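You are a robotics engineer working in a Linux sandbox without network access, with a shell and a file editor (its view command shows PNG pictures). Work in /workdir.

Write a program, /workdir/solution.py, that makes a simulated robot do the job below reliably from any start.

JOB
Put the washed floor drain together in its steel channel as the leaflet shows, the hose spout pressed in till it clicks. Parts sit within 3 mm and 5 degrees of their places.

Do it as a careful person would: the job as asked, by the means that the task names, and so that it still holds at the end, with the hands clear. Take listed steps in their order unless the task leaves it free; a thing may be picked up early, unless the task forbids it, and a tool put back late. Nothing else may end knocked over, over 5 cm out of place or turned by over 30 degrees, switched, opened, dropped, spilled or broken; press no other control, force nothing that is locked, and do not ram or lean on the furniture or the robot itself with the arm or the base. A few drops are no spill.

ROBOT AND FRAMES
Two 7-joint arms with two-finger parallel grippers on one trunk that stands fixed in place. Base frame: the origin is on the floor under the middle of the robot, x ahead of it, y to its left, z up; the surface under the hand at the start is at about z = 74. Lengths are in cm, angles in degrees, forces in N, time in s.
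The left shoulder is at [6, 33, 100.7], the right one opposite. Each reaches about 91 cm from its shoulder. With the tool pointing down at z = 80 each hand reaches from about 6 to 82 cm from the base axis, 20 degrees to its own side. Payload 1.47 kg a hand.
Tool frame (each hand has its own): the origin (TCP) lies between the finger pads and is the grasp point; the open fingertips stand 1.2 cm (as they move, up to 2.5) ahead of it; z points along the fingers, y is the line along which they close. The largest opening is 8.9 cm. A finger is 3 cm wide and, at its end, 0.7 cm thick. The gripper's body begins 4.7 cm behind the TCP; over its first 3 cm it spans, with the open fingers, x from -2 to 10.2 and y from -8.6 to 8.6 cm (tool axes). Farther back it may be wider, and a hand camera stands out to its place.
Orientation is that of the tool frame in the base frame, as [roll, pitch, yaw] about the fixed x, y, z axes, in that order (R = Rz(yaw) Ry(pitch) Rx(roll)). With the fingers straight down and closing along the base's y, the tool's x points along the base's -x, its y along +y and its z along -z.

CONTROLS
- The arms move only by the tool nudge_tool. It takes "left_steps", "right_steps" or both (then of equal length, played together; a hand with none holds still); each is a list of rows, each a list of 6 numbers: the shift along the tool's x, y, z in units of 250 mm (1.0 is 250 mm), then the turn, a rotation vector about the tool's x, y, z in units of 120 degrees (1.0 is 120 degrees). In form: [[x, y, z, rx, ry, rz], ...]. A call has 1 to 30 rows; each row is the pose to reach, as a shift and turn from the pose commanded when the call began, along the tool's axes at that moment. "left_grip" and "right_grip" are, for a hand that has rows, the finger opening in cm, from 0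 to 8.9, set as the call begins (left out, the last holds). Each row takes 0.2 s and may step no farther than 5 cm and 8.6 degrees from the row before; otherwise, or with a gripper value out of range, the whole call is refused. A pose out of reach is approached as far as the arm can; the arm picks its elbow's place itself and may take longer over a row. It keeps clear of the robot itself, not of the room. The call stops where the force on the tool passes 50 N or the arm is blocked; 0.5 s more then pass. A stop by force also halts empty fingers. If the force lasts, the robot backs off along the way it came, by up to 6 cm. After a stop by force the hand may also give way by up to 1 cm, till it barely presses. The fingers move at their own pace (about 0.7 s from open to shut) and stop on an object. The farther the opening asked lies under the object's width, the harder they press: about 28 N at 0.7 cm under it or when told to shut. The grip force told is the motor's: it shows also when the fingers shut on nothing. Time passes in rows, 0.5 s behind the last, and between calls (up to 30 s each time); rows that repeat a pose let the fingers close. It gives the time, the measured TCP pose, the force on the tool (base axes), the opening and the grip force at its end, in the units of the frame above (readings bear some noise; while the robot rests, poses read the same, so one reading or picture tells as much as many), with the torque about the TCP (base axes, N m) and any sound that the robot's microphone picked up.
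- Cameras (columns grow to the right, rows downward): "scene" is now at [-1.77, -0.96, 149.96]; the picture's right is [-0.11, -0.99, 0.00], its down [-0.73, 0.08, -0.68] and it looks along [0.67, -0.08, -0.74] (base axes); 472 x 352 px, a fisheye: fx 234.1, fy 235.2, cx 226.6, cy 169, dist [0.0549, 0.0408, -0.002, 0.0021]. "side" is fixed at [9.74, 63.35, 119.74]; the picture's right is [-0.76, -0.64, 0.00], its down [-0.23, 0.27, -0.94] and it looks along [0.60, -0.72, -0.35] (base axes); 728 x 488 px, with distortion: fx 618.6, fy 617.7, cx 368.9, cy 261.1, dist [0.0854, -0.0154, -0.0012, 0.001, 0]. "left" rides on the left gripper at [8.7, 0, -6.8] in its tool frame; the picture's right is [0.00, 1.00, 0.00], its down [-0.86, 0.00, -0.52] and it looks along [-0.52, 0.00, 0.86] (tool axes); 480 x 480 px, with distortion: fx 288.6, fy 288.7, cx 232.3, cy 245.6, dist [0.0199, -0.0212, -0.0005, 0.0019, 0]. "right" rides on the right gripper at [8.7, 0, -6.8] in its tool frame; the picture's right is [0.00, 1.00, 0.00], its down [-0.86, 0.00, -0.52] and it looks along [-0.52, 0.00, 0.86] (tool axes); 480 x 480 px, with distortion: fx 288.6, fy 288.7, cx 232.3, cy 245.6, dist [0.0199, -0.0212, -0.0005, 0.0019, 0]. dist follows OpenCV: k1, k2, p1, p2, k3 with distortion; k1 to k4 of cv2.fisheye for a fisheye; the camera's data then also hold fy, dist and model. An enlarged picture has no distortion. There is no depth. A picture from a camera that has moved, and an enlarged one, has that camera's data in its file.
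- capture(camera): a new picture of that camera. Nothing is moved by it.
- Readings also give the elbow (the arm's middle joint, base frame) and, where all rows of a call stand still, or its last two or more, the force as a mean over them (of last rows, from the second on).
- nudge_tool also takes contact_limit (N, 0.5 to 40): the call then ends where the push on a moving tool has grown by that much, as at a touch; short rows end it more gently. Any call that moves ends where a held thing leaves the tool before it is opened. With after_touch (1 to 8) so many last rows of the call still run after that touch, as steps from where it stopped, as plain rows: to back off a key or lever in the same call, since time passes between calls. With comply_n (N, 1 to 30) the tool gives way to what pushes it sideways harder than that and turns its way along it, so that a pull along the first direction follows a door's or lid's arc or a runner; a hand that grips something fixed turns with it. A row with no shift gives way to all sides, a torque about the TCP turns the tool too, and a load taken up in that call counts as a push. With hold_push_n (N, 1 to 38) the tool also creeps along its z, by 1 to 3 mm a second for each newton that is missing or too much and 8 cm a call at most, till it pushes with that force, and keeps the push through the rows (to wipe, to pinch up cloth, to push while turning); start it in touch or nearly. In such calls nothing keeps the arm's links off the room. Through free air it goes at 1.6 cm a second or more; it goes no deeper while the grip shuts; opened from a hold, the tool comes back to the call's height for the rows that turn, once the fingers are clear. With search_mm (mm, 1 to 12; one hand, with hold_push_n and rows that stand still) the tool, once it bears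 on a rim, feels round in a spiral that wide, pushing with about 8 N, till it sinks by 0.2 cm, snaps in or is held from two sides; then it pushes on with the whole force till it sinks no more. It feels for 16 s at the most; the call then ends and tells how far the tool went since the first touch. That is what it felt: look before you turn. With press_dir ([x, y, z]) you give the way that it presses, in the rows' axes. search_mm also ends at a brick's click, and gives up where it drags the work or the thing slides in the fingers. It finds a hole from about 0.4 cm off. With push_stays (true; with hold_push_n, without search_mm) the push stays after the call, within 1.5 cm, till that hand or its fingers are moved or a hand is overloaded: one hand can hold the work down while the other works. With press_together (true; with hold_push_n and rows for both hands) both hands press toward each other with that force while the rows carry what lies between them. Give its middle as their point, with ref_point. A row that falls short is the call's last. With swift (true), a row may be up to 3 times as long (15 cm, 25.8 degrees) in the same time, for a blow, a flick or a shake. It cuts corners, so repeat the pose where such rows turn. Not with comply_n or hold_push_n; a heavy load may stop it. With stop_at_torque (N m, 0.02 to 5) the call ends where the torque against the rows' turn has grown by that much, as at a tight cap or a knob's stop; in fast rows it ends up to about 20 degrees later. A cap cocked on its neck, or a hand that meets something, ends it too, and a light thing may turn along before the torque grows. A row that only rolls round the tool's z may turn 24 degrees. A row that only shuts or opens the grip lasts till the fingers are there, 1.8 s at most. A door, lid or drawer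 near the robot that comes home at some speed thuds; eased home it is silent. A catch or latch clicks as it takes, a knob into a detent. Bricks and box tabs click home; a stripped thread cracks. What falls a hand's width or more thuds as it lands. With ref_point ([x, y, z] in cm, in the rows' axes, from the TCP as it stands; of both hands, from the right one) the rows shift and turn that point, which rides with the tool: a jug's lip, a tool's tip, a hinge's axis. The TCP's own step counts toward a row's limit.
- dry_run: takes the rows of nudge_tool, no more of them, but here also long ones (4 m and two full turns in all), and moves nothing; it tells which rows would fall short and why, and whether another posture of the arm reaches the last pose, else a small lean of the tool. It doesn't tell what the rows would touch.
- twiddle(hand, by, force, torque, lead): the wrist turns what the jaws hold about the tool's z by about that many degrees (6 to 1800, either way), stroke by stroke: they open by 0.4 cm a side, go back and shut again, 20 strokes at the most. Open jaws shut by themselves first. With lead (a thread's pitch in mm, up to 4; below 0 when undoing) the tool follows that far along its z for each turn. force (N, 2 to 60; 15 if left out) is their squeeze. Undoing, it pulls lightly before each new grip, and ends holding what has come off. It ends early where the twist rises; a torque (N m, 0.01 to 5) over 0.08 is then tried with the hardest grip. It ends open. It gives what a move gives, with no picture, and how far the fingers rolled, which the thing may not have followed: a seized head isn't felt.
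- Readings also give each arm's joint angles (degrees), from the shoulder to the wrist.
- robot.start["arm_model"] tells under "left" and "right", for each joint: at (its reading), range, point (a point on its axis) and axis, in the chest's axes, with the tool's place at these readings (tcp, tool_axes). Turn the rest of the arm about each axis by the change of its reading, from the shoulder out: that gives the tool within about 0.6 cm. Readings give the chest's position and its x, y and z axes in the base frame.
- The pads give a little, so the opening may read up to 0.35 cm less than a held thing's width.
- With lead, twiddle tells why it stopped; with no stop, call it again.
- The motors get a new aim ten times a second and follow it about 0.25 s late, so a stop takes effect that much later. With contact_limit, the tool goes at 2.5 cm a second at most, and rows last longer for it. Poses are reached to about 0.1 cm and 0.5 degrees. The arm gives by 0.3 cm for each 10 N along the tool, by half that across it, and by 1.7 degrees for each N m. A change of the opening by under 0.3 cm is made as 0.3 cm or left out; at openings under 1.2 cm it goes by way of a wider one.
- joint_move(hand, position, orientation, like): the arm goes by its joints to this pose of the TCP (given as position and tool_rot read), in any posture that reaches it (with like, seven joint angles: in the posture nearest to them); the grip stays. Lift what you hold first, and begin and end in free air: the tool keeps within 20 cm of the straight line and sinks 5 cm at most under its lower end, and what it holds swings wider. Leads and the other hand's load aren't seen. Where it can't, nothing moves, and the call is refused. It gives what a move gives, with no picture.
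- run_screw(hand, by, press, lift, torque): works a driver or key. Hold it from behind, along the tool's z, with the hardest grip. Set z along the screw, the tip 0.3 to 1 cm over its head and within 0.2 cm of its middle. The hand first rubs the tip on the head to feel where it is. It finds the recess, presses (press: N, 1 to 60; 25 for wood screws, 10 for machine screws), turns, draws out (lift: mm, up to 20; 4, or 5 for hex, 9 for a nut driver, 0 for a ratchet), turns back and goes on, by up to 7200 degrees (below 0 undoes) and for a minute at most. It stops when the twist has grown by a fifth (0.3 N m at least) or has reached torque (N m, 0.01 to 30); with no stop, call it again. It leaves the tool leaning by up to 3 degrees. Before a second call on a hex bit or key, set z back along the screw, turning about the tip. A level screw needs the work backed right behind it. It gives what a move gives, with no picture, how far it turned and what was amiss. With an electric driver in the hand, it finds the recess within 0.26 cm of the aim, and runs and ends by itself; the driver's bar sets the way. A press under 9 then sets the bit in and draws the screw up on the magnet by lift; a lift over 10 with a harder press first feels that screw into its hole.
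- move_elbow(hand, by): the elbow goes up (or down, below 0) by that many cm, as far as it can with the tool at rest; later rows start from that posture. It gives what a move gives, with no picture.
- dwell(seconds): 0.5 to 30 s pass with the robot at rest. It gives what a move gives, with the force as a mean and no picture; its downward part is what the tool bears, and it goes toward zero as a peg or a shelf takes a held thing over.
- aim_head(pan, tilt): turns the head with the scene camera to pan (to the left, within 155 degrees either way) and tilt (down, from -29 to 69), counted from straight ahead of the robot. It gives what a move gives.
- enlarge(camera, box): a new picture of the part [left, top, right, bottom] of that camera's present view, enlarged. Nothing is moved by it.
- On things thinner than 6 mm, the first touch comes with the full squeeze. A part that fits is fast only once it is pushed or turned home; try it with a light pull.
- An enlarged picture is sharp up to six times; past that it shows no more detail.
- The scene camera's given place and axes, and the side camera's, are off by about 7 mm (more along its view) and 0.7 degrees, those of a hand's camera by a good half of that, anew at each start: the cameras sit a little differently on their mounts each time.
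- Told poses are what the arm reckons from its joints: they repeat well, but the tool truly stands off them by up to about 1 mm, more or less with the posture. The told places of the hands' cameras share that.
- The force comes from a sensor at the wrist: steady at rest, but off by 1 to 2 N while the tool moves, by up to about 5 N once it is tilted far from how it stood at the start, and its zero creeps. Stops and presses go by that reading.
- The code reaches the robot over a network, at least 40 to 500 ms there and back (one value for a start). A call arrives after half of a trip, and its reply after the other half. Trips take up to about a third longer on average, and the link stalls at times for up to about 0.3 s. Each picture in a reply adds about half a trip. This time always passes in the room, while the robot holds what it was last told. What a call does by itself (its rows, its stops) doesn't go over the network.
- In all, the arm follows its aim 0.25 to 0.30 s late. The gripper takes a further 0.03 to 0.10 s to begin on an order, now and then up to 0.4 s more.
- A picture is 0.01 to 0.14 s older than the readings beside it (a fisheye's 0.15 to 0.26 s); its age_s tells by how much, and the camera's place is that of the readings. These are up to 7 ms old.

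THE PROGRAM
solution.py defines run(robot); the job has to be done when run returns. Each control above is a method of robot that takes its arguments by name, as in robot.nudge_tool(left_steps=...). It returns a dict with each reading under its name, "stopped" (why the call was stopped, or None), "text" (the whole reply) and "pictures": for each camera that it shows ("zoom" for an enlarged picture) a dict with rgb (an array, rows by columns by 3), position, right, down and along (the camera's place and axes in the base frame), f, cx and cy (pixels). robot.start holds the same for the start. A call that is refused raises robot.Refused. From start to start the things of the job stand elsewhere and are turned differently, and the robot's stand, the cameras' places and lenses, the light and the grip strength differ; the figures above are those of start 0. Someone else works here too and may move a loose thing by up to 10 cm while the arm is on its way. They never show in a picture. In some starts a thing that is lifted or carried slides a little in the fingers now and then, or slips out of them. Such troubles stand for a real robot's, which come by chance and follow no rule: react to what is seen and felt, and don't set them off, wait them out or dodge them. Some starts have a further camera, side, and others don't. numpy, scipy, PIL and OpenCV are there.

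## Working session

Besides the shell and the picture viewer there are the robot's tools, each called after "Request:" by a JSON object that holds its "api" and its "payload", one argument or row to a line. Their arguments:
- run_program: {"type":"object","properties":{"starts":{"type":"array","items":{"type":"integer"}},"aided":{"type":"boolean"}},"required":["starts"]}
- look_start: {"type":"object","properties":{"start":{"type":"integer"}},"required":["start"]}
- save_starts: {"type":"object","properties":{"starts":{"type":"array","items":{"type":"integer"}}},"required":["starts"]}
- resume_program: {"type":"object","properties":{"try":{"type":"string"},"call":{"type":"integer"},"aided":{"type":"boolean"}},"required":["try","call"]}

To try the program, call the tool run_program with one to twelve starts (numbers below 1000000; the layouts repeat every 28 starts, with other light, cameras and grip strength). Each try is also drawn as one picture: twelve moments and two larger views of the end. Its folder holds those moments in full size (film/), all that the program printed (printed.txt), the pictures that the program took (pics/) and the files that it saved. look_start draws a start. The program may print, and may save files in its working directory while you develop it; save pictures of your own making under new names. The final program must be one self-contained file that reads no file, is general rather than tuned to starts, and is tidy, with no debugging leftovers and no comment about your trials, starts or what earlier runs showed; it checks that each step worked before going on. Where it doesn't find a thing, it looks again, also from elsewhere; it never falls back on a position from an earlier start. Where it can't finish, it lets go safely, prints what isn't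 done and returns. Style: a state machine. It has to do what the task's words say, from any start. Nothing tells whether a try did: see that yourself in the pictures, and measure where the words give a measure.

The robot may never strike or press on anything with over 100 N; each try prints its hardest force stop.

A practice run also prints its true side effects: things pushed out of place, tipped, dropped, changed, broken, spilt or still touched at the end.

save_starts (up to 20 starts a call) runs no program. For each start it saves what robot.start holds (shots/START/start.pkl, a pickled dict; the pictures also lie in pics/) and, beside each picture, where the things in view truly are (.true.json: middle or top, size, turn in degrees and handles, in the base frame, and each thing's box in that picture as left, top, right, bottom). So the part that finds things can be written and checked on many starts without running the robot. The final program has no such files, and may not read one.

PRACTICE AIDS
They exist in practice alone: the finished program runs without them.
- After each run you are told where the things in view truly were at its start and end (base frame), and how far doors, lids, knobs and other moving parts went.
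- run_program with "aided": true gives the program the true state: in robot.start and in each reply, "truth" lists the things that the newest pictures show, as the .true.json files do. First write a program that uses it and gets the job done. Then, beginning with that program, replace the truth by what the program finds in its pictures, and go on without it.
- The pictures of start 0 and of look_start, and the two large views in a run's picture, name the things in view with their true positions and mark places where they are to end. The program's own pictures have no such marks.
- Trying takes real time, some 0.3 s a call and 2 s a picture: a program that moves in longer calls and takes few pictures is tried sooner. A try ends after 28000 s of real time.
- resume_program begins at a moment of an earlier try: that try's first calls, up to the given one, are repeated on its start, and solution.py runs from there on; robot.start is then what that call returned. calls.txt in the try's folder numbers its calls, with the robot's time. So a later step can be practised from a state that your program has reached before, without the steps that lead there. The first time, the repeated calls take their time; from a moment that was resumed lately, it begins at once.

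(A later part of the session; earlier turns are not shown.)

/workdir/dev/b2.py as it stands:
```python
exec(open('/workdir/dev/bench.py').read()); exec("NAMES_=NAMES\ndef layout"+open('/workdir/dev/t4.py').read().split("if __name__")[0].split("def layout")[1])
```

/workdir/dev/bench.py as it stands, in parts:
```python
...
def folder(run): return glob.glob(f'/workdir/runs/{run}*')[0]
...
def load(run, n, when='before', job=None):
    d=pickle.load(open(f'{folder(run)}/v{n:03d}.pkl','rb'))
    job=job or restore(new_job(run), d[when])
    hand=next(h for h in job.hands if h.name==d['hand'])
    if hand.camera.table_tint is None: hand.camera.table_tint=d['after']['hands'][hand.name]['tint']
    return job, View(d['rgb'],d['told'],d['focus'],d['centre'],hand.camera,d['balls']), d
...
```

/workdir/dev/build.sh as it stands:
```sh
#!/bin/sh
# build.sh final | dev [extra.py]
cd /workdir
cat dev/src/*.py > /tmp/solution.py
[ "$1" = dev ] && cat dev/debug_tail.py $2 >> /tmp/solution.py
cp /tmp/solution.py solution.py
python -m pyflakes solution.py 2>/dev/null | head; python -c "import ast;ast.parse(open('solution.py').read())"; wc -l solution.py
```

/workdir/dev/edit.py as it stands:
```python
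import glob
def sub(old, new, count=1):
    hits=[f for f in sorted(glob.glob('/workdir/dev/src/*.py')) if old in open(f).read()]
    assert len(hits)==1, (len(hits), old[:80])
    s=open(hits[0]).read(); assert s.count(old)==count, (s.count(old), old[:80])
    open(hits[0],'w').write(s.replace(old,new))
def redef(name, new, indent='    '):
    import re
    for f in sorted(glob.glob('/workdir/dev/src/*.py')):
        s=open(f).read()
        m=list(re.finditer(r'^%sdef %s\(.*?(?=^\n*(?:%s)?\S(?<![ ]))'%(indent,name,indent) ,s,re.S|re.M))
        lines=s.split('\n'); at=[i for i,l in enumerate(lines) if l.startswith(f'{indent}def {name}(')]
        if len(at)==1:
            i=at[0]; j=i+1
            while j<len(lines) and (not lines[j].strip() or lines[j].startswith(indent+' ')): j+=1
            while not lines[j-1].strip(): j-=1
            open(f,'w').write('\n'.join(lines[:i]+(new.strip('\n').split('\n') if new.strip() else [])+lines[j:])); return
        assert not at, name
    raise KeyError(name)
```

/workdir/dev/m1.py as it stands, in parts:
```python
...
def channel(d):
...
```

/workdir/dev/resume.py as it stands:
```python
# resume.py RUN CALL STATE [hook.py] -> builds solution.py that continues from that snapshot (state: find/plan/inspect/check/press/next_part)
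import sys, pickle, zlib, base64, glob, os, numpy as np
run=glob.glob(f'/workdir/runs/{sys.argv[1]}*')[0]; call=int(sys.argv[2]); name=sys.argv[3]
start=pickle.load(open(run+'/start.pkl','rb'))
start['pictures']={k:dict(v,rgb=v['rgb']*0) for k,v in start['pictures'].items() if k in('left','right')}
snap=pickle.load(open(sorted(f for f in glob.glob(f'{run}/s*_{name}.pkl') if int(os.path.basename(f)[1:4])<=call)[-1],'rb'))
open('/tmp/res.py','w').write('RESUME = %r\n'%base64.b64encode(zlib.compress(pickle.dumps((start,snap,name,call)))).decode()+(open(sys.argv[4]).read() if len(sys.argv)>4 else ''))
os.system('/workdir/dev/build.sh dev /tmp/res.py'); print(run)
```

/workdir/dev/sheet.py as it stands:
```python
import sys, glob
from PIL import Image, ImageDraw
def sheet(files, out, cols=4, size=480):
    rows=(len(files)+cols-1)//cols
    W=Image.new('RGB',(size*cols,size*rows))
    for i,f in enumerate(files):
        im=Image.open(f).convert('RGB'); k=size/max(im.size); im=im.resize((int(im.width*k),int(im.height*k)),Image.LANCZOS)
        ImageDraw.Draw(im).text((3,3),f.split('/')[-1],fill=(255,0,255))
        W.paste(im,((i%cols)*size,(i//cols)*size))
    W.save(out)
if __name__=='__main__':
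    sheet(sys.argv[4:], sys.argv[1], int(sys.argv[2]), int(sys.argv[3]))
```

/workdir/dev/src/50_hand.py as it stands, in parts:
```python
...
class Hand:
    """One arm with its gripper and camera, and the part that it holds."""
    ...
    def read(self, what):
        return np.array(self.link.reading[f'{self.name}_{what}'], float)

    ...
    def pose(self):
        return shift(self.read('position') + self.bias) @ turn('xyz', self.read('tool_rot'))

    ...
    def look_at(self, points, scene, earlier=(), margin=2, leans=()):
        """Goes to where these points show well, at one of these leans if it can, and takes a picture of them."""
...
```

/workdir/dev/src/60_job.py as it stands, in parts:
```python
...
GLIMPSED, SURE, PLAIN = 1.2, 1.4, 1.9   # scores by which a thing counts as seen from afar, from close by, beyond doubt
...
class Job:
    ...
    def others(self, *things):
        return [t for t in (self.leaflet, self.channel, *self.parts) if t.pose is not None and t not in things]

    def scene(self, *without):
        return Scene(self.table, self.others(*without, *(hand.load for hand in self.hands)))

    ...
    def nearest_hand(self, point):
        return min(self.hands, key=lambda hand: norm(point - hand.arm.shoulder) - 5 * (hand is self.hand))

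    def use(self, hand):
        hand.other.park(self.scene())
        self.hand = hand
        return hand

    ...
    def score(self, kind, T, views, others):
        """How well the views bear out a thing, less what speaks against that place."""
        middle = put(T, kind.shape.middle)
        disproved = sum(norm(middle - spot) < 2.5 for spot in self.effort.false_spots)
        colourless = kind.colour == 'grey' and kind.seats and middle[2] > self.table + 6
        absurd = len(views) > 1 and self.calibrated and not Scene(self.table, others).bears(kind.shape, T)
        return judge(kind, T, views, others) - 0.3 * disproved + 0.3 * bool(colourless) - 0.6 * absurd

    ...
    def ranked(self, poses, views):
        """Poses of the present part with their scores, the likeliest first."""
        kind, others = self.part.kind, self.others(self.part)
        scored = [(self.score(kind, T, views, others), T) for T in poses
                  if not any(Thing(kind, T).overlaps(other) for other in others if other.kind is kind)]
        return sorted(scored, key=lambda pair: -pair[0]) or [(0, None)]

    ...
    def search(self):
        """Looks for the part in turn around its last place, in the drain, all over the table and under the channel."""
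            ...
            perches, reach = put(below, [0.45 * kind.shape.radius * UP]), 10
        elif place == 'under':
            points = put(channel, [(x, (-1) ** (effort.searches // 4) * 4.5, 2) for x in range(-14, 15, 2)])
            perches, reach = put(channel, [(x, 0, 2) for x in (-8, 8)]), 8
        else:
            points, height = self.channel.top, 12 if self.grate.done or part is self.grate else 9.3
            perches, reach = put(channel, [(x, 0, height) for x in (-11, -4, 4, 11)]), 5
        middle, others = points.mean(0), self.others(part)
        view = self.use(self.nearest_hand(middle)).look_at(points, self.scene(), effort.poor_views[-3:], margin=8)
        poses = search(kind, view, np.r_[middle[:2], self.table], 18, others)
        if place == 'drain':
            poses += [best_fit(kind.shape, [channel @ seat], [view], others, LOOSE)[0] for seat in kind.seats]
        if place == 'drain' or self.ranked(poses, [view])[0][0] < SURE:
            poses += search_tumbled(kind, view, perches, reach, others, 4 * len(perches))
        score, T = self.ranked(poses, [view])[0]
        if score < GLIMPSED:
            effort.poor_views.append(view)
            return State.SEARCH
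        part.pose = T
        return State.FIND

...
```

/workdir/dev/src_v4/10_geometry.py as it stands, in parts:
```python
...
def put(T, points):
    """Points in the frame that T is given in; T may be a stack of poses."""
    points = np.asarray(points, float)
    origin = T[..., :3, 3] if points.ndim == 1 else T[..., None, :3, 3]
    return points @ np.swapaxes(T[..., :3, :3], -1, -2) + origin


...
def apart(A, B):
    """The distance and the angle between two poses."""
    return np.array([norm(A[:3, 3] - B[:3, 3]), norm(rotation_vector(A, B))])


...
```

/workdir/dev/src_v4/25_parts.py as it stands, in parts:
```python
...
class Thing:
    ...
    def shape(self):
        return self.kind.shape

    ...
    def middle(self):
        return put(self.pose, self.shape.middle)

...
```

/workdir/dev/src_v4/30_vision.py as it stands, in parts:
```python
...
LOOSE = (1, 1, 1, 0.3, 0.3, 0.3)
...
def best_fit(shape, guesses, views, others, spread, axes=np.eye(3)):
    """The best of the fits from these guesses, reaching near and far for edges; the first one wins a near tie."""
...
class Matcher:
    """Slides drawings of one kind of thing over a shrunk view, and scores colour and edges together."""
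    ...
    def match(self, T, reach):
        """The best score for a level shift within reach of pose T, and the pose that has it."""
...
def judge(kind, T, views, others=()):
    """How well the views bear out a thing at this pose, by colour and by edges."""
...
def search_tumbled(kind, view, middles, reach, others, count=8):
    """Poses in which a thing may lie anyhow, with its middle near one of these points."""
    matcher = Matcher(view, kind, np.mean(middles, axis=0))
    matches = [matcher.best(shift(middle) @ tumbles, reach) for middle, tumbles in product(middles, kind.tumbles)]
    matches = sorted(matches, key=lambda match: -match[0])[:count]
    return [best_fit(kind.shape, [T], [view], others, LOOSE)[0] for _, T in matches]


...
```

```bash
cd /workdir && grep -v "^  c" runs/046_start47/log.txt | cut -c1-190 | sed -n 28,60p; cat > /tmp/t21.py <<'E'
exec(open('/workdir/dev/bench.py').read())
run='046_start47'
for n in range(15,45):
    job,view,d=load(run,n)
    if d['state']!='search': continue
    p=job.parts[-1]; others=job.others(p)
    T0=job.channel.pose@p.kind.seats[0]
    T,s=best_fit(p.shape,[T0],[view],others,LOOSE)
    print(n,'support %.2f'%s,'judge %.2f'%judge(p.kind,T,[view],others),'score %.2f'%job.score(p.kind,T,[view],others),apart(T,T0), 'match %.2f'%Matcher(view,p.kind,put(T,p.shape.middle),others,Thing(p.kind,T)).match(T,0.5)[0])
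for run in ('041_start42','041_start43','041_start46','041_start52','041_start50','041_start51'):
    N=len(glob.glob(folder(run)+'/v*.pkl'))
    for n in range(N-3,N):
        job,view,d=load(run,n); p=job.parts[-1]; others=job.others(p)
        T0=job.channel.pose@p.kind.seats[0]
        T,s=best_fit(p.shape,[T0],[view],others,LOOSE)
        print(run,n,'support %.2f'%s,'judge %.2f'%judge(p.kind,T,[view],others))
E
python /tmp/t21.py
```

```text
FIND hose spout real 110 call 589
SEARCH hose spout real 110 call 589
TAKE_STOCK hose spout real 110 call 589
    v15  
    v16 J0.60 J0.69 J0.65 J0.64 0.11 0.15 0.11 0.15 0.12 J0.61 J0.57 J0.65 J0.85 J0.64 
    v17  
    v18 0.23 0.16 0.39 0.14 0.33 0.33 J0.34 J0.43 J0.54 J0.70 J0.99 J0.42 J0.93 J0.88 
FIND hose spout real 141 call 604
SEARCH hose spout real 141 call 604
    v19 J1.22 J1.24 J1.18 J1.42 J1.18 J1.01 J1.13 J1.47 J1.05 J1.34 J1.19 J0.93 J1.02 J1.16 
FIND hose spout real 152 call 606
    v20 0.22 0.17 0.22 0.30 0.16 0.09 J0.96 J1.02 J1.01 J1.13 J0.85 J0.48 
    v21 0.20 0.10 0.15 0.11 J0.71 J0.51 J0.60 J0.54 
SEARCH hose spout real 163 call 613
TAKE_STOCK hose spout real 163 call 613
    v22  
    v23 0.18 0.14 J0.77 J0.95 J0.60 J0.85 J0.89 J0.77 J0.70 J0.45 J0.62 J0.99 J0.70 J0.72 
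    v24  
    v25 0.21 J0.54 J0.58 J0.65 J0.58 J0.38 J0.47 J0.34 J0.54 J0.73 J0.83 J1.05 J1.08 J1.02 
FIND hose spout real 203 call 634
SEARCH hose spout real 203 call 634
    v26 0.00 0.00 0.00 0.00 0.00 0.00 J0.00 J0.00 J0.00 J0.00 J0.00 J0.00 J0.00 J0.00 
SEARCH hose spout real 212 call 637
    v27 0.20 0.19 J0.54 J0.54 0.20 0.25 0.00 0.18 J0.54 J0.54 J0.79 J0.50 J0.00 J0.73 
SEARCH hose spout real 221 call 642
    v28 J1.27 J1.27 J1.13 J1.10 J1.15 J1.03 J1.29 J0.95 J1.01 J1.19 J0.97 J1.19 J1.16 J1.22 
FIND hose spout real 230 call 646
    v29 0.27 0.21 0.27 0.17 0.23 0.21 J1.43 J1.13 J0.98 J1.00 J1.09 J0.74 
    v30 0.18 0.17 0.16 0.15 J0.82 J0.89 J0.81 J0.87 
SEARCH hose spout real 241 call 651
TAKE_STOCK hose spout real 241 call 651
    v31  
    v32 0.76 0.16 0.15 0.18 0.15 0.13 J0.68 J0.54 J0.84 J0.71 J0.64 
19 support 0.48 judge 1.10 score 1.40 [0.22 0.28] match 0.62
26 support 0.47 judge 1.04 score 1.34 [0.07 0.9 ] match 0.56
27 support 0.53 judge 0.94 score 1.24 [0.17 1.01] match 0.44
28 support 0.47 judge 1.14 score 1.44 [0.13 0.67] match 0.67
35 support 0.50 judge 0.94 score 1.24 [0.23 1.77] match 0.45
36 support 0.64 judge 0.00 score 0.30 [0.16 0.96] match 0.01
37 support 0.42 judge 0.96 score 1.26 [0.37 3.14] match 0.55
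44 support 0.57 judge 1.50 score 1.80 [0.16 0.04] match 0.93
041_start42 136 support 0.54 judge 1.35
041_start42 137 support 0.62 judge 1.36
041_start42 138 support 0.56 judge 1.19
041_start43 136 support 0.49 judge 1.30
041_start43 137 support 0.58 judge 1.36
041_start43 138 support 0.58 judge 1.29
041_start46 154 support 0.49 judge 1.29
041_start46 155 support 0.59 judge 1.34
041_start46 156 support 0.56 judge 1.15
041_start52 139 support 0.52 judge 1.32
041_start52 140 support 0.63 judge 1.45
041_start52 141 support 0.60 judge 1.15
041_start50 119 support 0.50 judge 1.26
041_start50 120 support 0.61 judge 1.32
041_start50 121 support 0.58 judge 1.26
041_start51 122 support 0.55 judge 1.31
041_start51 123 support 0.64 judge 1.36
041_start51 124 support 0.62 judge 1.32
```

```bash
cd /workdir && cat > /tmp/e.py <<'E'
exec(open('/workdir/dev/edit.py').read())
sub("""        view = self.use(self.nearest_hand(middle)).look_at(points, self.scene(), effort.poor_views[-3:], margin=8)
        poses = search(kind, view, np.r_[middle[:2], self.table], 18, others)
        if place == 'drain':
            poses += [best_fit(kind.shape, [channel @ seat], [view], others, LOOSE)[0] for seat in kind.seats]
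        if place == 'drain' or self.ranked(poses, [view])[0][0] < SURE:
            poses += search_tumbled(kind, view, perches, reach, others, 4 * len(perches))
        score, T = self.ranked(poses, [view])[0]
        if score < GLIMPSED:
            effort.poor_views.append(view)
""","""        views = [self.use(self.nearest_hand(middle)).look_at(points, self.scene(), effort.poor_views[-3:], margin=8)]
        poses = search(kind, views[0], np.r_[middle[:2], self.table], 18, others)
        if place == 'drain' or self.ranked(poses, views)[0][0] < SURE:
            poses += search_tumbled(kind, views[0], perches, reach, others, 4 * len(perches))
        if place == 'drain':        # in any one view, its slots and edges may pass for the part
            views.append(self.hand.look_at(points, self.scene(), views, margin=8))
            poses = [best_fit(kind.shape, [T], views, others, LOOSE)[0] for T in (*poses, *(channel @ kind.seats))]
        score, T = self.ranked(poses, views)[0]
        if score < GLIMPSED:
            effort.poor_views += views
""")
E
python /tmp/e.py && python dev/resume.py 041_start47 545 recover; cat dev/drops.py dev/drops2.py
```

```text
2280 solution.py
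/workdir/runs/041_start47
# dev only: lets each part fall once at a random moment of its carry
MAX_TROUBLES, MAX_REAL = 22, 4200
_play = Hand.play
def play(self, poses, opening=None, **options):
    job = _D['job']
    rng = _D.setdefault('rng', np.random.default_rng(SEED + int(abs(job.link.robot.start['left_position'][0]) * 100)))
    if self.load and opening is None:
        i = job.parts.index(self.load)
        left = _D.setdefault('drops', {}).setdefault(i, (rng.integers(14, 34) if i < 7 else rng.integers(14, 75)) if i in WHICH else 1e9)
        if left < len(poses) and 'contact_limit' not in options:
            _D['drops'][i] = 1e9
            if left > 0: _play(self, poses[:left])
            _log('  DROP', self.load.kind.name, put(inv(job.channel.pose), self.load.middle))
            for w, n in ((min(self.width + 2, 8.9), 4), (self.asked, 4)):
                self.link.call('nudge_tool', **{self.name + '_steps': [[0] * 6] * n, self.name + '_grip': float(w)})
            self.mind_loads()
            return _play(self, poses[max(left, 0):])
        _D['drops'][i] -= len(poses)
    return _play(self, poses, opening, **options)
Hand.play = play
SEED, WHICH = 0, range(8)
# dev only: lets each part fall once over the channel
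MAX_TROUBLES, MAX_REAL = 24, 4800
_play = Hand.play
def play(self, poses, opening=None, **options):
    job = _D['job']
    rng = _D.setdefault('rng', np.random.default_rng(SEED + int(abs(job.link.robot.start['left_position'][0]) * 100)))
    if self.load and opening is None and _D['state'] == 'seat' and 'contact_limit' not in options:
        i = job.parts.index(self.load)
        u = _D.setdefault('drops', {}).setdefault(i, rng.uniform() if i in WHICH else None)
        at = np.array([put(inv(job.channel.pose) @ T @ inv(self.grip.pose), self.load.shape.middle) for T in poses])
        far = norm(at[:, :2] - self.load.seat[:2, 3], axis=1)
        inside = np.flatnonzero((np.abs(at[:, 0]) < 15) & (np.abs(at[:, 1]) < 6.5) & (far < (0.6 if u is None or u < 0.3 else 0.6 + (u - 0.3) * 12)))
        if u is not None and len(inside):
            _D['drops'][i] = None
            _play(self, poses[:inside[0] + 1])
            _log('  DROP', self.load.kind.name, put(inv(job.channel.pose), self.load.middle))
            for w, n in ((min(self.width + 2, 8.9), 4), (self.asked, 4)):
                self.link.call('nudge_tool', **{self.name + '_steps': [[0] * 6] * n, self.name + '_grip': float(w)})
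            self.mind_loads()
            return _play(self, poses[inside[0]:])
    return _play(self, poses, opening, **options)
Hand.play = play
SEED, WHICH = 0, range(8)
```

Request:
{"api": "resume_program", "payload": {
  "try": "041_start47",
  "call": 545
}}

```text
start 47: the program ran to its end; ended at 1476 s after 141 calls; force stops 0; side effects: none; picture: runs/047_start47/film.png
truly, at the start (base frame, cm): drain channel middle [66.5, -10.3, 79.3], turned 122.0 degrees; drain seal middle [89.0, 8.9, 75.2], turned -95.0 degrees; odour trap middle [53.1, 34.4, 76.7], turned -66.0 degrees; dip tube middle [73.0, 10.1, 76.4], turned -79.0 degrees; hair basket middle [70.4, 23.2, 75.4], turned 112.0 degrees; hair comb middle [67.1, -32.5, 75.1], turned 71.0 degrees; hair comb middle [59.2, -48.0, 75.1], turned 32.0 degrees; drain grate middle [90.2, -44.2, 75.0], turned -151.0 degrees; hose spout middle [69.5, -44.7, 75.8], turned -34.0 degrees
truly, at the end (base frame, cm): drain channel middle [71.6, -10.7, 79.3], turned 123.0 degrees; drain seal middle [71.6, -10.7, 78.9], turned -142.0 degrees; dip tube middle [71.6, -10.8, 79.4], turned 174.0 degrees; hair basket middle [71.6, -10.8, 82.5], turned 135.0 degrees; hair comb middle [76.3, -18.1, 82.6], turned 123.0 degrees; hair comb middle [66.8, -3.3, 82.6], turned 123.0 degrees; drain grate middle [71.6, -10.8, 85.0], turned -57.0 degrees; hose spout middle [71.6, -10.8, 87.7], turned 80.0 degrees
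PICK: the grate is not where it was
The grate sits within 1.1 mm and 0.7 degrees of its place.
The hose spout sits within 0.7 mm and 0.3 degrees of its place.
The drain is put together.
real 325 s, calls 686, pictures 36
```

```bash
cd /workdir; grep -h "TROUBLE" runs/041_*/log.txt | sort | uniq -c | sort -rn; grep -v "^  c" runs/041_start46/log.txt | grep -n -B8 -A22 "basket does not show" | cut -c1-170 | head -70
```

```text
      3   TROUBLE the seal is not where it was
      3   TROUBLE the hair basket does not show in the fingers
      2   TROUBLE the odour trap is not where it was
      2   TROUBLE the channel is not where it was
      1   TROUBLE the odour trap has slipped out of the fingers
      1   TROUBLE the hose spout has slipped out of the fingers
      1   TROUBLE the grate has slipped out of the fingers
      1   TROUBLE the dip tube is not where it was
      1   TROUBLE the dip tube has slipped out of the fingers
      1   TROUBLE the channel does not show
112-PICK hair basket real 706 call 205
113-    v63 0.59 
114-    v64 0.60 
115-    v65 0.56 
116-INSPECT hair basket real 726 call 214
117-  -> SEAT left cost 0.91 grip [-0.03 -0.08  2.66] lean 1 w 5.4
118-    v66 0.57 
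119-SEAT hair basket real 729 call 215
120:  TROUBLE the hair basket does not show in the fingers
121-    v67 0.51 0.16 0.23 
122-    v68  
123-RECOVER hair basket real 750 call 219
124-    v69 0.27 0.52 0.52 J1.02 J1.93 J1.93 0.52 
125-    v70 0.55 0.34 0.55 J2.12 J1.51 J2.12 0.55 0.56 
126-INSPECT hair basket real 789 call 227
127:  TROUBLE the hair basket does not show in the fingers
128-    v71 0.16 0.26 
129-RECOVER hair basket real 803 call 228
130-    v72 0.50 0.30 0.50 J2.07 J1.51 J2.07 0.50 
131-    v73 0.33 0.53 0.53 J1.01 J1.96 J1.96 0.53 0.54 
132-INSPECT hair basket real 839 call 235
133:  TROUBLE the hair basket does not show in the fingers
134-    v74 0.16 0.29 
135-RECOVER hair basket real 851 call 236
136-    v75 0.27 0.52 0.52 J1.02 J1.93 J1.93 0.52 
137-    v76 0.55 0.35 0.55 J2.13 J1.51 J2.13 0.55 0.56 
138-PUT_DOWN hair basket real 886 call 243
139-    v77 0.16 0.13 
140-FIND hair basket real 912 call 251
141-    v78 0.55 0.21 0.27 0.29 J1.97 J1.13 J1.93 J1.83 
142-    v79 0.55 0.22 0.38 0.13 J2.20 J1.94 J2.07 J0.93 
143-PLAN hair basket real 923 call 256
144-  -> PICK left cost 0.44 grip [0.   0.   2.55] lean 0 w 5.4
145-PICK hair basket real 925 call 256
146-    v80 0.59 
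147-    v81 0.60 
148-    v82 0.58 
149-INSPECT hair basket real 946 call 266
150-  -> SEAT left cost 0.33 grip [-0.04 -0.07  2.58] lean 1 w 5.4
151-    v83 0.58 
152-SEAT hair basket real 948 call 267
153-    v84 0.58 0.57 
154-    v85  
155-    v86 0.57 
```

```bash
cd /workdir && python dev/sheet.py /tmp/s.png 3 420 runs/041_start46/v06[5-8].jpg runs/041_start46/v071.jpg runs/041_start46/v074.jpg; grep -A16 "^SEAT hair basket real 729" runs/041_start46/log.txt | cut -c1-170
```

```text
SEAT hair basket real 729 call 215
  c216 nudge l n13 t485 [57.23 18.56 89.41] F [0.  0.2 0.1] w 5.37 4.2 q [  7  16  10 110  -4  54  -3] 
  c217 nudge l n12 t488 [50.06 -2.15 89.47] F [-0.1  0.   0.1] w 4.9 13.7 q [ 22  22  19 101  -9  57   0] 
  TROUBLE the hair basket does not show in the fingers
    v67 0.51 0.16 0.23 
    v68  
RECOVER hair basket real 750 call 219
  c220 nudge l n10 t499 [50.52 -5.25 98.93] F [-0.2  0.1  0.1] w 4.9 13.1 q [ 26  27  25  80 -19  80 -35] 
  c221 nudge l n9 t502 [ 47.81  -6.71 107.94] F [-0.4  0.1  0.5] w 4.9 13.6 q [ 31  29  29  63 -27  98 -64] 
    v69 0.27 0.52 0.52 J1.02 J1.93 J1.93 0.52 
  c223 nudge l n11 t507 [ 48.67  -4.71 106.77] F [-0.1  0.4  0. ] w 4.9 13.4 q [ 29  26  23  66 -17  95 -26] 
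  c224 nudge l n11 t510 [ 49.8   -2.47 106.57] F [-0.3 -0.1  0. ] w 4.9 12.9 q [27 23 17 71 -6 91 13] 
  c225 nudge l n11 t513 [ 51.48  -0.28 106.8 ] F [-0.1  0.   0.3] w 4.9 13.8 q [25 21 11 73  4 89 52] 
  c226 nudge l n11 t516 [ 53.23   2.03 107.85] F [-0.2  0.1  0. ] w 4.9 13.7 q [23 18  5 76 14 86 87] 
    v70 0.55 0.34 0.55 J2.12 J1.51 J2.12 0.55 0.56 
INSPECT hair basket real 789 call 227
  TROUBLE the hair basket does not show in the fingers
```

View /tmp/s.png

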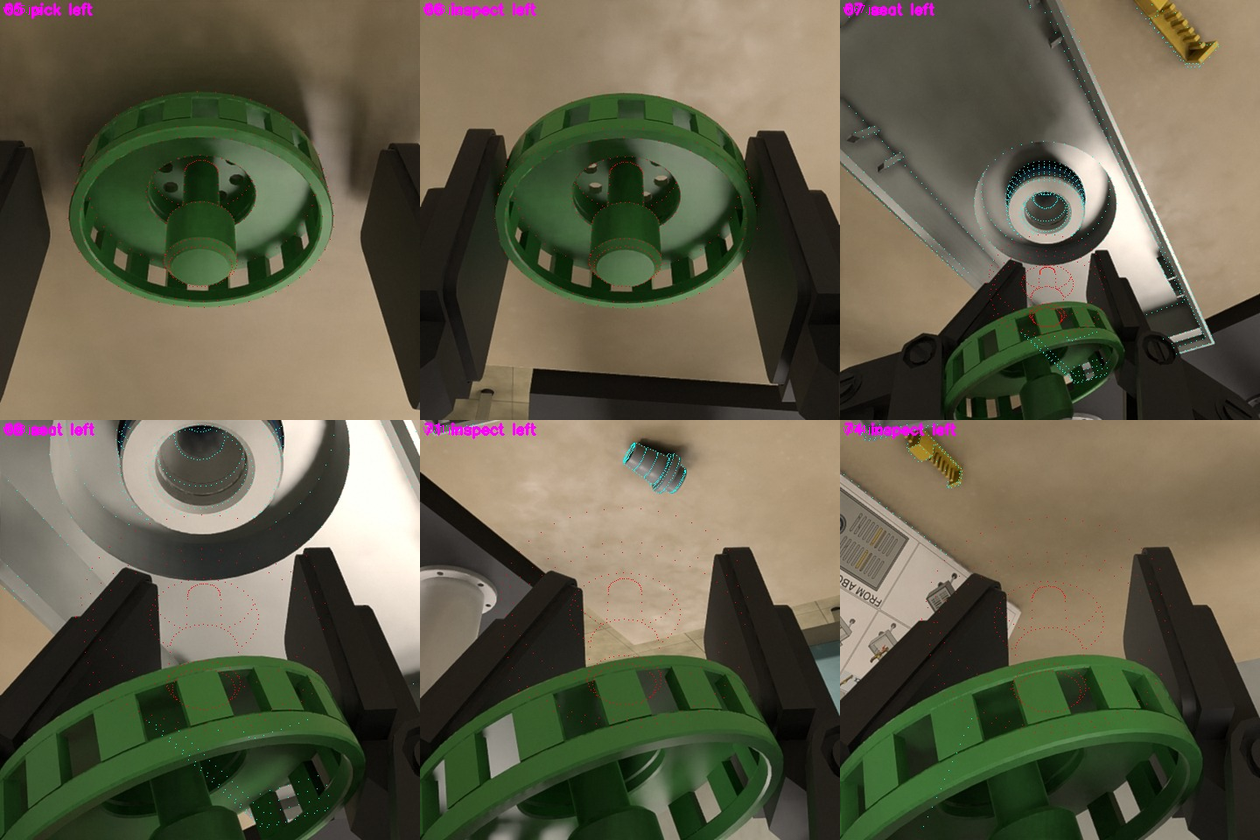

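```bash
cd /workdir
dev/build.sh dev dev/drops2.py
```

```text
2302 solution.py
```

Request:
{"api": "run_program", "payload": {
  "starts": [12,13,37,38]
}}

```text
start 12: the program ran to its end; ended at 1317 s after 489 calls; force stops 0; side effects: fd basket is still touched; picture: runs/048_start12/film.png
truly, at the start (base frame, cm): drain channel middle [62.5, -4.7, 79.3], turned 152.0 degrees; drain seal middle [57.0, 16.8, 75.2], turned 0.0 degrees; odour trap middle [76.1, 15.1, 76.7], turned 48.0 degrees; dip tube middle [62.9, 34.2, 76.4], turned -172.0 degrees; hair basket middle [66.8, 12.8, 75.4], turned 78.0 degrees; hair comb middle [62.5, -47.2, 75.1], turned 16.0 degrees; hair comb middle [69.3, -24.3, 75.1], turned 21.0 degrees; drain grate middle [86.0, -44.7, 75.0], turned -69.0 degrees; hose spout middle [68.5, -37.6, 75.8], turned -176.0 degrees
truly, at the end (base frame, cm): drain channel middle [62.5, -4.7, 79.3], turned 152.0 degrees; drain seal middle [62.6, -4.7, 78.9], turned -79.0 degrees; odour trap middle [62.5, -4.7, 78.3], turned 80.0 degrees; dip tube middle [62.6, -4.7, 79.4], turned -168.0 degrees; hair basket middle [61.5, 0.9, 110.6], turned -147.0 degrees; hair comb middle [62.5, -47.2, 75.1], turned 16.0 degrees; hair comb middle [69.3, -24.3, 75.1], turned 21.0 degrees; drain grate middle [86.0, -44.7, 75.0], turned -69.0 degrees; hose spout middle [68.5, -37.6, 75.8], turned -176.0 degrees; floor drain leaflet middle [92.5, -1.9, 87.3], turned -92.0 degrees
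PICK: the seal is not where it was
SEAT: the seal has slipped out of the fingers
The seal sits within 0.7 mm and 0.1 degrees of its place.
SEAT: the odour trap has slipped out of the fingers
PRESS: nudge_tool was refused: row 1 steps farther than a row can; nothing moved
PRESS: nudge_tool was refused: row 1 steps farther than a row can; nothing moved
The odour trap sits within 0.8 mm and 0.2 degrees of its place.
SEAT: the dip tube has slipped out of the fingers
The dip tube sits within 1.1 mm and 0.2 degrees of its place.
INSPECT: there is no way on with the hair basket
INSPECT: the hair basket does not show in the fingers
INSPECT: the hair basket does not show in the fingers
INSPECT: the hair basket does not show in the fingers
INSPECT: the hair basket does not show in the fingers
INSPECT: the hair basket does not show in the fingers
INSPECT: the hair basket does not show in the fingers
INSPECT: the hair basket does not show in the fingers
INSPECT: the hair basket does not show in the fingers
INSPECT: the hair basket does not show in the fingers
INSPECT: the hair basket does not show in the fingers
INSPECT: the hair basket does not show in the fingers
INSPECT: the hair basket does not show in the fingers
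INSPECT: the hair basket does not show in the fingers
INSPECT: the hair basket does not show in the fingers
INSPECT: the hair basket does not show in the fingers
INSPECT: the hair basket does not show in the fingers
INSPECT: the hair basket does not show in the fingers
or: dev abort: the hair basket does not show in the fingers

real 1351 s, calls 487, pictures 157

start 13: the program ran to its end; ended at 1662 s after 729 calls; force stops 0; side effects: none; picture: runs/048_start13/film.png
truly, at the start (base frame, cm): drain channel middle [52.7, -2.9, 79.3], turned 142.0 degrees; drain seal middle [79.7, 1.7, 75.2], turned 137.0 degrees; odour trap middle [73.7, 14.3, 76.7], turned -47.0 degrees; dip tube middle [80.8, 29.4, 76.4], turned -48.0 degrees; hair basket middle [62.6, 16.8, 75.4], turned -22.0 degrees; hair comb middle [66.0, -24.0, 75.1], turned 171.0 degrees; hair comb middle [74.8, -39.8, 75.1], turned 176.0 degrees; drain grate middle [88.3, -36.5, 75.0], turned -81.0 degrees; hose spout middle [69.2, -37.1, 75.8], turned -58.0 degrees
truly, at the end (base frame, cm): drain channel middle [52.6, -3.1, 79.3], turned 142.0 degrees; drain seal middle [52.7, -3.0, 78.9], turned 172.0 degrees; odour trap middle [52.7, -3.0, 78.3], turned -118.0 degrees; dip tube middle [52.7, -3.1, 79.4], turned -10.0 degrees; hair basket middle [52.7, -3.1, 82.4], turned -16.0 degrees; hair comb middle [45.7, 2.5, 82.6], turned 142.0 degrees; hair comb middle [59.6, -8.4, 82.6], turned -38.0 degrees; drain grate middle [52.7, -3.1, 85.0], turned -38.0 degrees; hose spout middle [52.7, -3.1, 87.7], turned -66.0 degrees
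SEAT: the seal has slipped out of the fingers
The seal sits within 0.5 mm and 0.1 degrees of its place.
SEAT: the odour trap has slipped out of the fingers
The odour trap sits within 0.5 mm and 0.6 degrees of its place.
SEAT: the dip tube has slipped out of the fingers
PICK: the dip tube is not where it was
The dip tube sits within 0.4 mm and 0.2 degrees of its place.
SEAT: the hair basket has slipped out of the fingers
The hair basket sits within 0.8 mm and 0.2 degrees of its place.
SEAT: the hair comb has slipped out of the fingers
The hair comb sits within 1.0 mm and 0.9 degrees of its place.
SEAT: the hair comb has slipped out of the fingers
The hair comb sits within 0.9 mm and 0.7 degrees of its place.
SEAT: the grate has slipped out of the fingers
The grate sits within 0.4 mm and 0.4 degrees of its place.
SEAT: the hose spout has slipped out of the fingers
The hose spout sits within 0.5 mm and 0.2 degrees of its place.
The drain is put together.
real 1466 s, calls 729, pictures 213

start 37: the program ran to its end; ended at 2568 s after 991 calls; force stops 0; side effects: none; picture: runs/048_start37/film.png
truly, at the start (base frame, cm): drain channel middle [53.1, 15.9, 79.3], turned -95.0 degrees; drain seal middle [65.0, 47.9, 75.2], turned 133.0 degrees; odour trap middle [73.6, 20.8, 76.7], turned -75.0 degrees; dip tube middle [60.5, 38.7, 76.4], turned 13.0 degrees; hair basket middle [72.0, 12.1, 75.4], turned 136.0 degrees; hair comb middle [66.2, -5.2, 75.1], turned -110.0 degrees; hair comb middle [64.0, -19.6, 75.1], turned -10.0 degrees; drain grate middle [82.7, -18.1, 75.0], turned -84.0 degrees; hose spout middle [54.4, -20.2, 75.8], turned 99.0 degrees
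truly, at the end (base frame, cm): drain channel middle [53.2, 15.9, 79.3], turned -95.0 degrees; drain seal middle [53.2, 15.9, 78.9], turned -23.0 degrees; odour trap middle [53.2, 15.9, 78.3], turned 70.0 degrees; dip tube middle [53.2, 15.9, 79.4], turned 17.0 degrees; hair basket middle [53.2, 15.9, 82.4], turned 128.0 degrees; hair comb middle [52.5, 7.2, 82.6], turned -95.0 degrees; hair comb middle [53.9, 24.7, 82.6], turned -95.0 degrees; drain grate middle [53.1, 15.9, 85.0], turned -94.0 degrees; hose spout middle [54.2, 13.4, 87.2], turned 43.0 degrees; floor drain leaflet middle [90.3, 29.1, 87.3], turned -87.0 degrees
SEAT: the seal has slipped out of the fingers
PICK: the fingers closed to 1.6 cm on the seal
PICK: the fingers closed to 1.5 cm on the seal
The seal sits within 0.9 mm and 0.3 degrees of its place.
SEAT: the odour trap has slipped out of the fingers
The odour trap sits within 0.9 mm and 0.5 degrees of its place.
SEAT: the dip tube has slipped out of the fingers
The dip tube sits within 0.8 mm and 0.4 degrees of its place.
SEAT: the hair basket has slipped out of the fingers
The hair basket sits within 0.6 mm and 0.5 degrees of its place.
SEAT: the hair comb has slipped out of the fingers
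The hair comb sits within 0.2 mm and 0.2 degrees of its place.
SEAT: the hair comb has slipped out of the fingers
The hair comb sits within 0.6 mm and 0.7 degrees of its place.
SEAT: the grate has slipped out of the fingers
The grate sits within 1.0 mm and 0.4 degrees of its place.
SEAT: the hose spout has slipped out of the fingers
      ^^^^^^^^^^^^^^^^^^^^^^^^^^^^^^
SystemError: dev abort

real 2230 s, calls 991, pictures 287

start 38: the program ran to its end; ended at 1414 s after 518 calls; force stops 0; side effects: fd comb1 is still touched; picture: runs/048_start38/film.png
truly, at the start (base frame, cm): drain channel middle [49.3, 10.6, 79.3], turned 6.0 degrees; drain seal middle [70.1, 3.2, 75.2], turned -93.0 degrees; odour trap middle [70.6, 19.5, 76.7], turned 72.0 degrees; dip tube middle [55.6, 35.8, 76.4], turned 155.0 degrees; hair basket middle [50.6, 25.1, 75.4], turned 153.0 degrees; hair comb middle [60.9, -8.0, 75.1], turned -6.0 degrees; hair comb middle [47.9, -20.9, 75.1], turned -32.0 degrees; drain grate middle [85.5, -23.8, 75.0], turned 2.0 degrees; hose spout middle [71.6, -10.0, 75.8], turned 22.0 degrees
truly, at the end (base frame, cm): drain channel middle [49.3, 10.6, 79.3], turned 6.0 degrees; drain seal middle [49.3, 10.6, 78.9], turned -111.0 degrees; odour trap middle [49.3, 10.6, 78.3], turned -71.0 degrees; dip tube middle [49.2, 10.6, 79.4], turned 156.0 degrees; hair basket middle [49.2, 10.5, 82.4], turned 147.0 degrees; hair comb middle [40.6, 9.7, 82.6], turned 6.0 degrees; hair comb middle [46.4, 0.8, 96.1], turned 29.0 degrees; drain grate middle [85.5, -23.8, 75.0], turned 2.0 degrees; hose spout middle [71.8, -10.4, 75.8], turned -24.0 degrees
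The seal sits within 0.6 mm and 0.7 degrees of its place.
SEAT: the odour trap has slipped out of the fingers
The odour trap sits within 0.4 mm and 0.3 degrees of its place.
PICK: the dip tube is not where it was
SEAT: the dip tube has slipped out of the fingers
The dip tube sits within 0.8 mm and 0.3 degrees of its place.
SEAT: the hair basket has slipped out of the fingers
The hair basket sits within 1.1 mm and 0.6 degrees of its place.
SEAT: the hair comb has slipped out of the fingers
The hair comb sits within 0.6 mm and 0.4 degrees of its place.
SEAT: the hair comb has slipped out of the fingers
PICK: the hair comb has slipped out of the fingers
PICK: the hair comb has slipped out of the fingers
HAND_OVER: the hair comb has slid in the fingers
HAND_OVER: there is no free way for the left hand
RECOVER: there is no free way for the left hand
RECOVER: there is no free way for the left hand
RECOVER: there is no free way for the left hand
RECOVER: there is no free way for the left hand
RECOVER: there is no free way for the left hand
RECOVER: there is no free way for the left hand
RECOVER: there is no free way for the left hand
RECOVER: there is no free way for the left hand
RECOVER: there is no free way for the left hand
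RECOVER: there is no free way for the left hand
RECOVER: there is no free way for the left hand
RECOVER: there is no free way for the left hand
RECOVER: there is no free way for the left hand
RECOVER: there is no free way for the left hand
temError: dev abort: there is no free way for the left hand

real 1112 s, calls 518, pictures 148
```

```bash
cd /workdir; grep -B12 -A3 -m1 "was refused" runs/048_start12/log.txt | cut -c1-210; echo ......; grep -n -B48 -A14 -m1 "no way on with the hair basket" runs/048_start12/log.txt | cut -c1-190 | grep -v "move_"
```

```text
  c217 nudge l n10 t524 [61.69 -5.6  93.27] F [-0.2 -0.2  0. ] w 4.65 0.0 q [ 30  48   9  54  -7  79 -52] 
  c218 nudge l n9 t526 [61.02 -6.27 92.29] F [-0.1 -0.1 -0.1] w 4.65 0.1 q [ 26  48  17  56 -13  78 -94] 
    v61  
  c220 nudge l n12 t530 [61.37 -6.08 92.07] F [-0.1 -0.4  0. ] w 4.65 0.0 q [ 35  39   3  71  -8  64 -18] 
  c221 nudge l n11 t533 [61.68 -4.63 92.47] F [-0.1 -0.3 -0.2] w 4.65 0.1 q [43 33 -9 83 -5 52 39] 
    v62 0.62 0.66 
PRESS odour trap real 424 call 222
  c223 nudge l n7 t536 [62.56 -4.67 90.85] F [-0.2 -0.3 -0.1] w 3.83 0.0 q [33 48  0 56  0 76  6] 
    v63 0.56 
  c225 nudge l n9 L5 t540 [62.52 -4.67 87.47] F [-0.2 -0.2 -0.1] w 3.83 0.0 q [33 49  0 60  0 71  6] 
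  c226 nudge l n2 t541 [62.5  -4.68 87.65] F [-0.2 -0.2 -0.2] w 3.83 0.1 q [34 48  0 61 -1 70  6] 
  c227 nudge l n20 L33 t546 [63.11 -5.28 86.13] F [ 5.1 -4.5 21.1] w 3.99 10.2 q [33 49  1 63  0 66  5] 
  TROUBLE nudge_tool was refused: row 1 steps farther than a row can; nothing moved
RECOVER odour trap real 433 call 227
  c228 nudge l n4 t549 [63.19 -5.17 86.27] F [-0.2 -0.1 -0.1] w 4.75 0.0 q [32 48  1 63  0 66  5] 
  c229 nudge l n3 t550 [62.56 -4.78 86.3 ] F [ 0.3 -0.8  0.7] w 4.75 0.2 q [33 49  1 62  0 69  6] 
......
401-  c323 nudge l n8 t776 [ 60.79   2.3  105.  ] F [-0.2 -0.3  0.3] w 4.19 0.0 q [ 38  36 -16  54   9  91 130] 
402-    v89 0.32 0.50 J1.51 J1.84 0.50 0.52 
403-FIND dip tube real 598 call 324
404-SEARCH dip tube real 598 call 324
405-  c325 nudge l n7 t781 [63.69  0.09 89.79] F [-0.2 -0.3  0.3] w 4.19 0.2 q [ 36  44 -10  66   7  71 101] 
406-    v90 0.00 0.00 0.00 0.34 J0.00 J0.00 J0.00 J0.00 
407-SEARCH dip tube real 604 call 326
408-  c327 nudge l n8 t785 [54.84 -1.56 97.59] F [-0.2 -0.6 -0.3] w 4.19 0.0 q [ 56  16 -14 102 -29  52  94] 
409-  c328 nudge l n8 t788 [ 45.25  -4.92 100.86] F [-0.2 -0.8 -0.4] w 4.19 0.1 q [ 63  -2  -9 124 -57  43  92] 
410-    v91 0.48 0.50 0.34 0.34 0.34 0.42 0.42 0.35 0.35 0.36 0.40 0.26 0.40 0.25 
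411-  c330 nudge l n10 t796 [ 55.26   3.58 100.75] F [-0.3 -0.4 -0.1] w 4.19 0.1 q [ 49  11 -16 101  -9  58  93] 
412-  c331 nudge l n10 t799 [ 62.68   6.13 105.85] F [0.2 0.3 1.1] w 4.19 0.0 q [ 27  23 -16  79  36  75  95] 
413-    v92 J1.92 J0.84 J1.26 J1.06 J0.86 J0.85 J1.25 J0.81 J0.82 J1.05 J0.78 J1.05 J0.77 J1.91 
414-FIND dip tube real 628 call 332
415-  c333 nudge l n10 t810 [57.21  6.09 96.21] F [-0.3 -0.4 -0.2] w 4.19 0.1 q [ 54  14 -22 106 -18  52  97] 
416-  c334 nudge l n10 t813 [47.58 -4.56 93.41] F [-0.3 -0.6  0. ] w 4.19 0.0 q [ 67   7 -17 125 -66  34 102] 
417-    v93 0.60 0.57 0.24 0.26 0.22 0.61 J2.11 J2.12 J1.16 J1.45 J1.17 J2.11 
418-  c336 nudge l n8 t818 [60.02 -1.9  95.04] F [-0.5 -0.6 -0.5] w 4.19 0.1 q [ 56  29 -18  88 -23  57 101] 
419-  c337 nudge l n8 t820 [63.16 -2.49 92.95] F [-0.2 -0.1  0.3] w 4.19 0.1 q [ 38  46 -11  57   8  78 104] 
420-    v94 0.60 0.60 0.60 0.21 J2.06 J2.05 J2.05 J1.10 
421-CHECK dip tube real 642 call 338
422-  c339 nudge l n8 t825 [58.27 -0.66 94.66] F [-0.8 -0.8 -0.7] w 4.19 0.1 q [ 58  22 -19 100 -32  49  99] 
423-  c340 nudge l n8 t827 [47.73 -4.53 93.51] F [-0.3 -0.4 -0.1] w 4.19 0.1 q [ 68   7 -19 125 -66  34 102] 
424-    v95  
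425-  c342 nudge l n10 t830 [61.46 -5.31 95.63] F [-0.5 -0.7 -0.3] w 4.19 0.1 q [ 47  36  -6  73 -26  66   6] 
426-  c343 nudge l n10 t833 [62.63 -6.86 93.02] F [-0.1 -0.1  0.4] w 4.19 0.2 q [ 31  54  12  43 -10  84 -52] 
427-    v96 0.46 0.49 
428-NEXT_PART dip tube real 649 call 344
429-FIND hair basket real 649 call 344
430-  c345 nudge l n8 t837 [66.84 12.9  90.82] F [-0.2 -0.6 -0.3] w 4.19 0.1 q [ 20  43   5  64 -18  80 -62] 
431-    v97 0.55 0.18 0.27 0.39 J2.47 J1.28 J2.20 J2.38 
432-  c347 nudge l n12 t842 [66.42 13.16 90.22] F [-0.2 -0.2  0.3] w 4.19 0.0 q [19 45 -2 61  3 82  3] 
433-  c348 nudge l n11 t845 [66.83 12.94 90.9 ] F [0.1 0.1 0.8] w 4.19 0.0 q [ 20  45 -11  61  20  83  53] 
434-    v98 0.56 0.41 0.21 0.14 J2.33 J2.16 J1.79 J1.09 
435-PLAN hair basket real 657 call 349
436-  -> PICK left cost 0.67 grip [0.   0.   2.55] lean 0 w 5.4
437-PICK hair basket real 659 call 349
438-  c350 nudge l n12 t852 [66.89 12.85 89.38] F [-0.2 -0.2  0.3] w 7.19 0.1 q [21 38 -4 76  3 67 -3] 
439-    v99 0.59 
440-  c352 nudge l n20 L6 t857 [66.79 12.83 79.49] F [-0.1 -0.1  0.1] w 7.19 0.1 q [21 44 -3 82  3 54 -3] 
441-    v100 0.61 
442-  c354 nudge l n11 L6 t860 [66.79 12.9  76.49] F [-0.1 -0.2  0.2] w 7.19 0.1 q [21 47 -3 83  3 50 -3] 
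443-    v101 0.58 
444-  c356 nudge l n2 t862 [66.78 12.85 76.41] F [-0.2 -0.1  0.2] w 7.19 0.1 q [20 47 -3 82  3 51 -3] 
445-  c357 nudge l n4 t864 [66.8  12.85 76.43] F [-0.1 -0.2  0.4] w 5.35 25.1 q [20 47 -3 82  3 51 -3] 
446-  c358 nudge l n6 L12 t866 [66.78 12.84 78.45] F [-0.3 -0.1  0. ] w 5.35 24.5 q [20 45 -3 82  3 53 -3] 
447-  c359 nudge l n7 t868 [66.77 12.84 89.33] F [-0.2 -0.3  0.1] w 5.35 24.3 q [20 38 -3 76  2 66 -3] 
448-INSPECT hair basket real 671 call 359
449:  TROUBLE there is no way on with the hair basket
450-    v102 0.55 
451-RECOVER hair basket real 674 call 360
452-  c361 nudge l n11 t874 [63.63 12.64 94.26] F [0.  0.2 0.5] w 5.35 24.9 q [  2  28  12  86  21  66 -54] 
453-  c362 nudge l n11 t877 [ 62.97  12.57 100.78] F [0.3 0.6 0.7] w 5.35 23.9 q [ -13   22   22   94   41   66 -100] 
454-    v103 0.22 0.21 0.47 J0.97 J0.97 J1.90 0.47 
455-  c364 nudge l n10 t882 [56.87  5.03 95.95] F [0.2 0.5 0.7] w 5.35 24.3 q [  7  23  16  91  18  69 -46] 
456-  c365 nudge l n10 t885 [53.05 -0.53 94.05] F [-0.3 -0.1 -0.1] w 5.35 24.1 q [29 26  9 86 -5 73  9] 
457-  c366 nudge l n10 t888 [50.48 -6.78 96.25] F [-0.4 -0.6 -1. ] w 5.31 23.5 q [ 50  28   1  83 -26  75  63] 
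458-  c367 nudge l n10 t890 [ 47.49 -13.7  100.7 ] F [-0.6 -1.  -1.3] w 5.31 23.1 q [ 67  30  -5  79 -43  78 105] 
459-    v104 0.24 0.46 0.47 J0.94 J1.82 J1.82 0.47 0.50 
460-INSPECT hair basket real 697 call 368
461-  TROUBLE the hair basket does not show in the fingers
462-    v105 0.35 0.34 
463-RECOVER hair basket real 708 call 369
```

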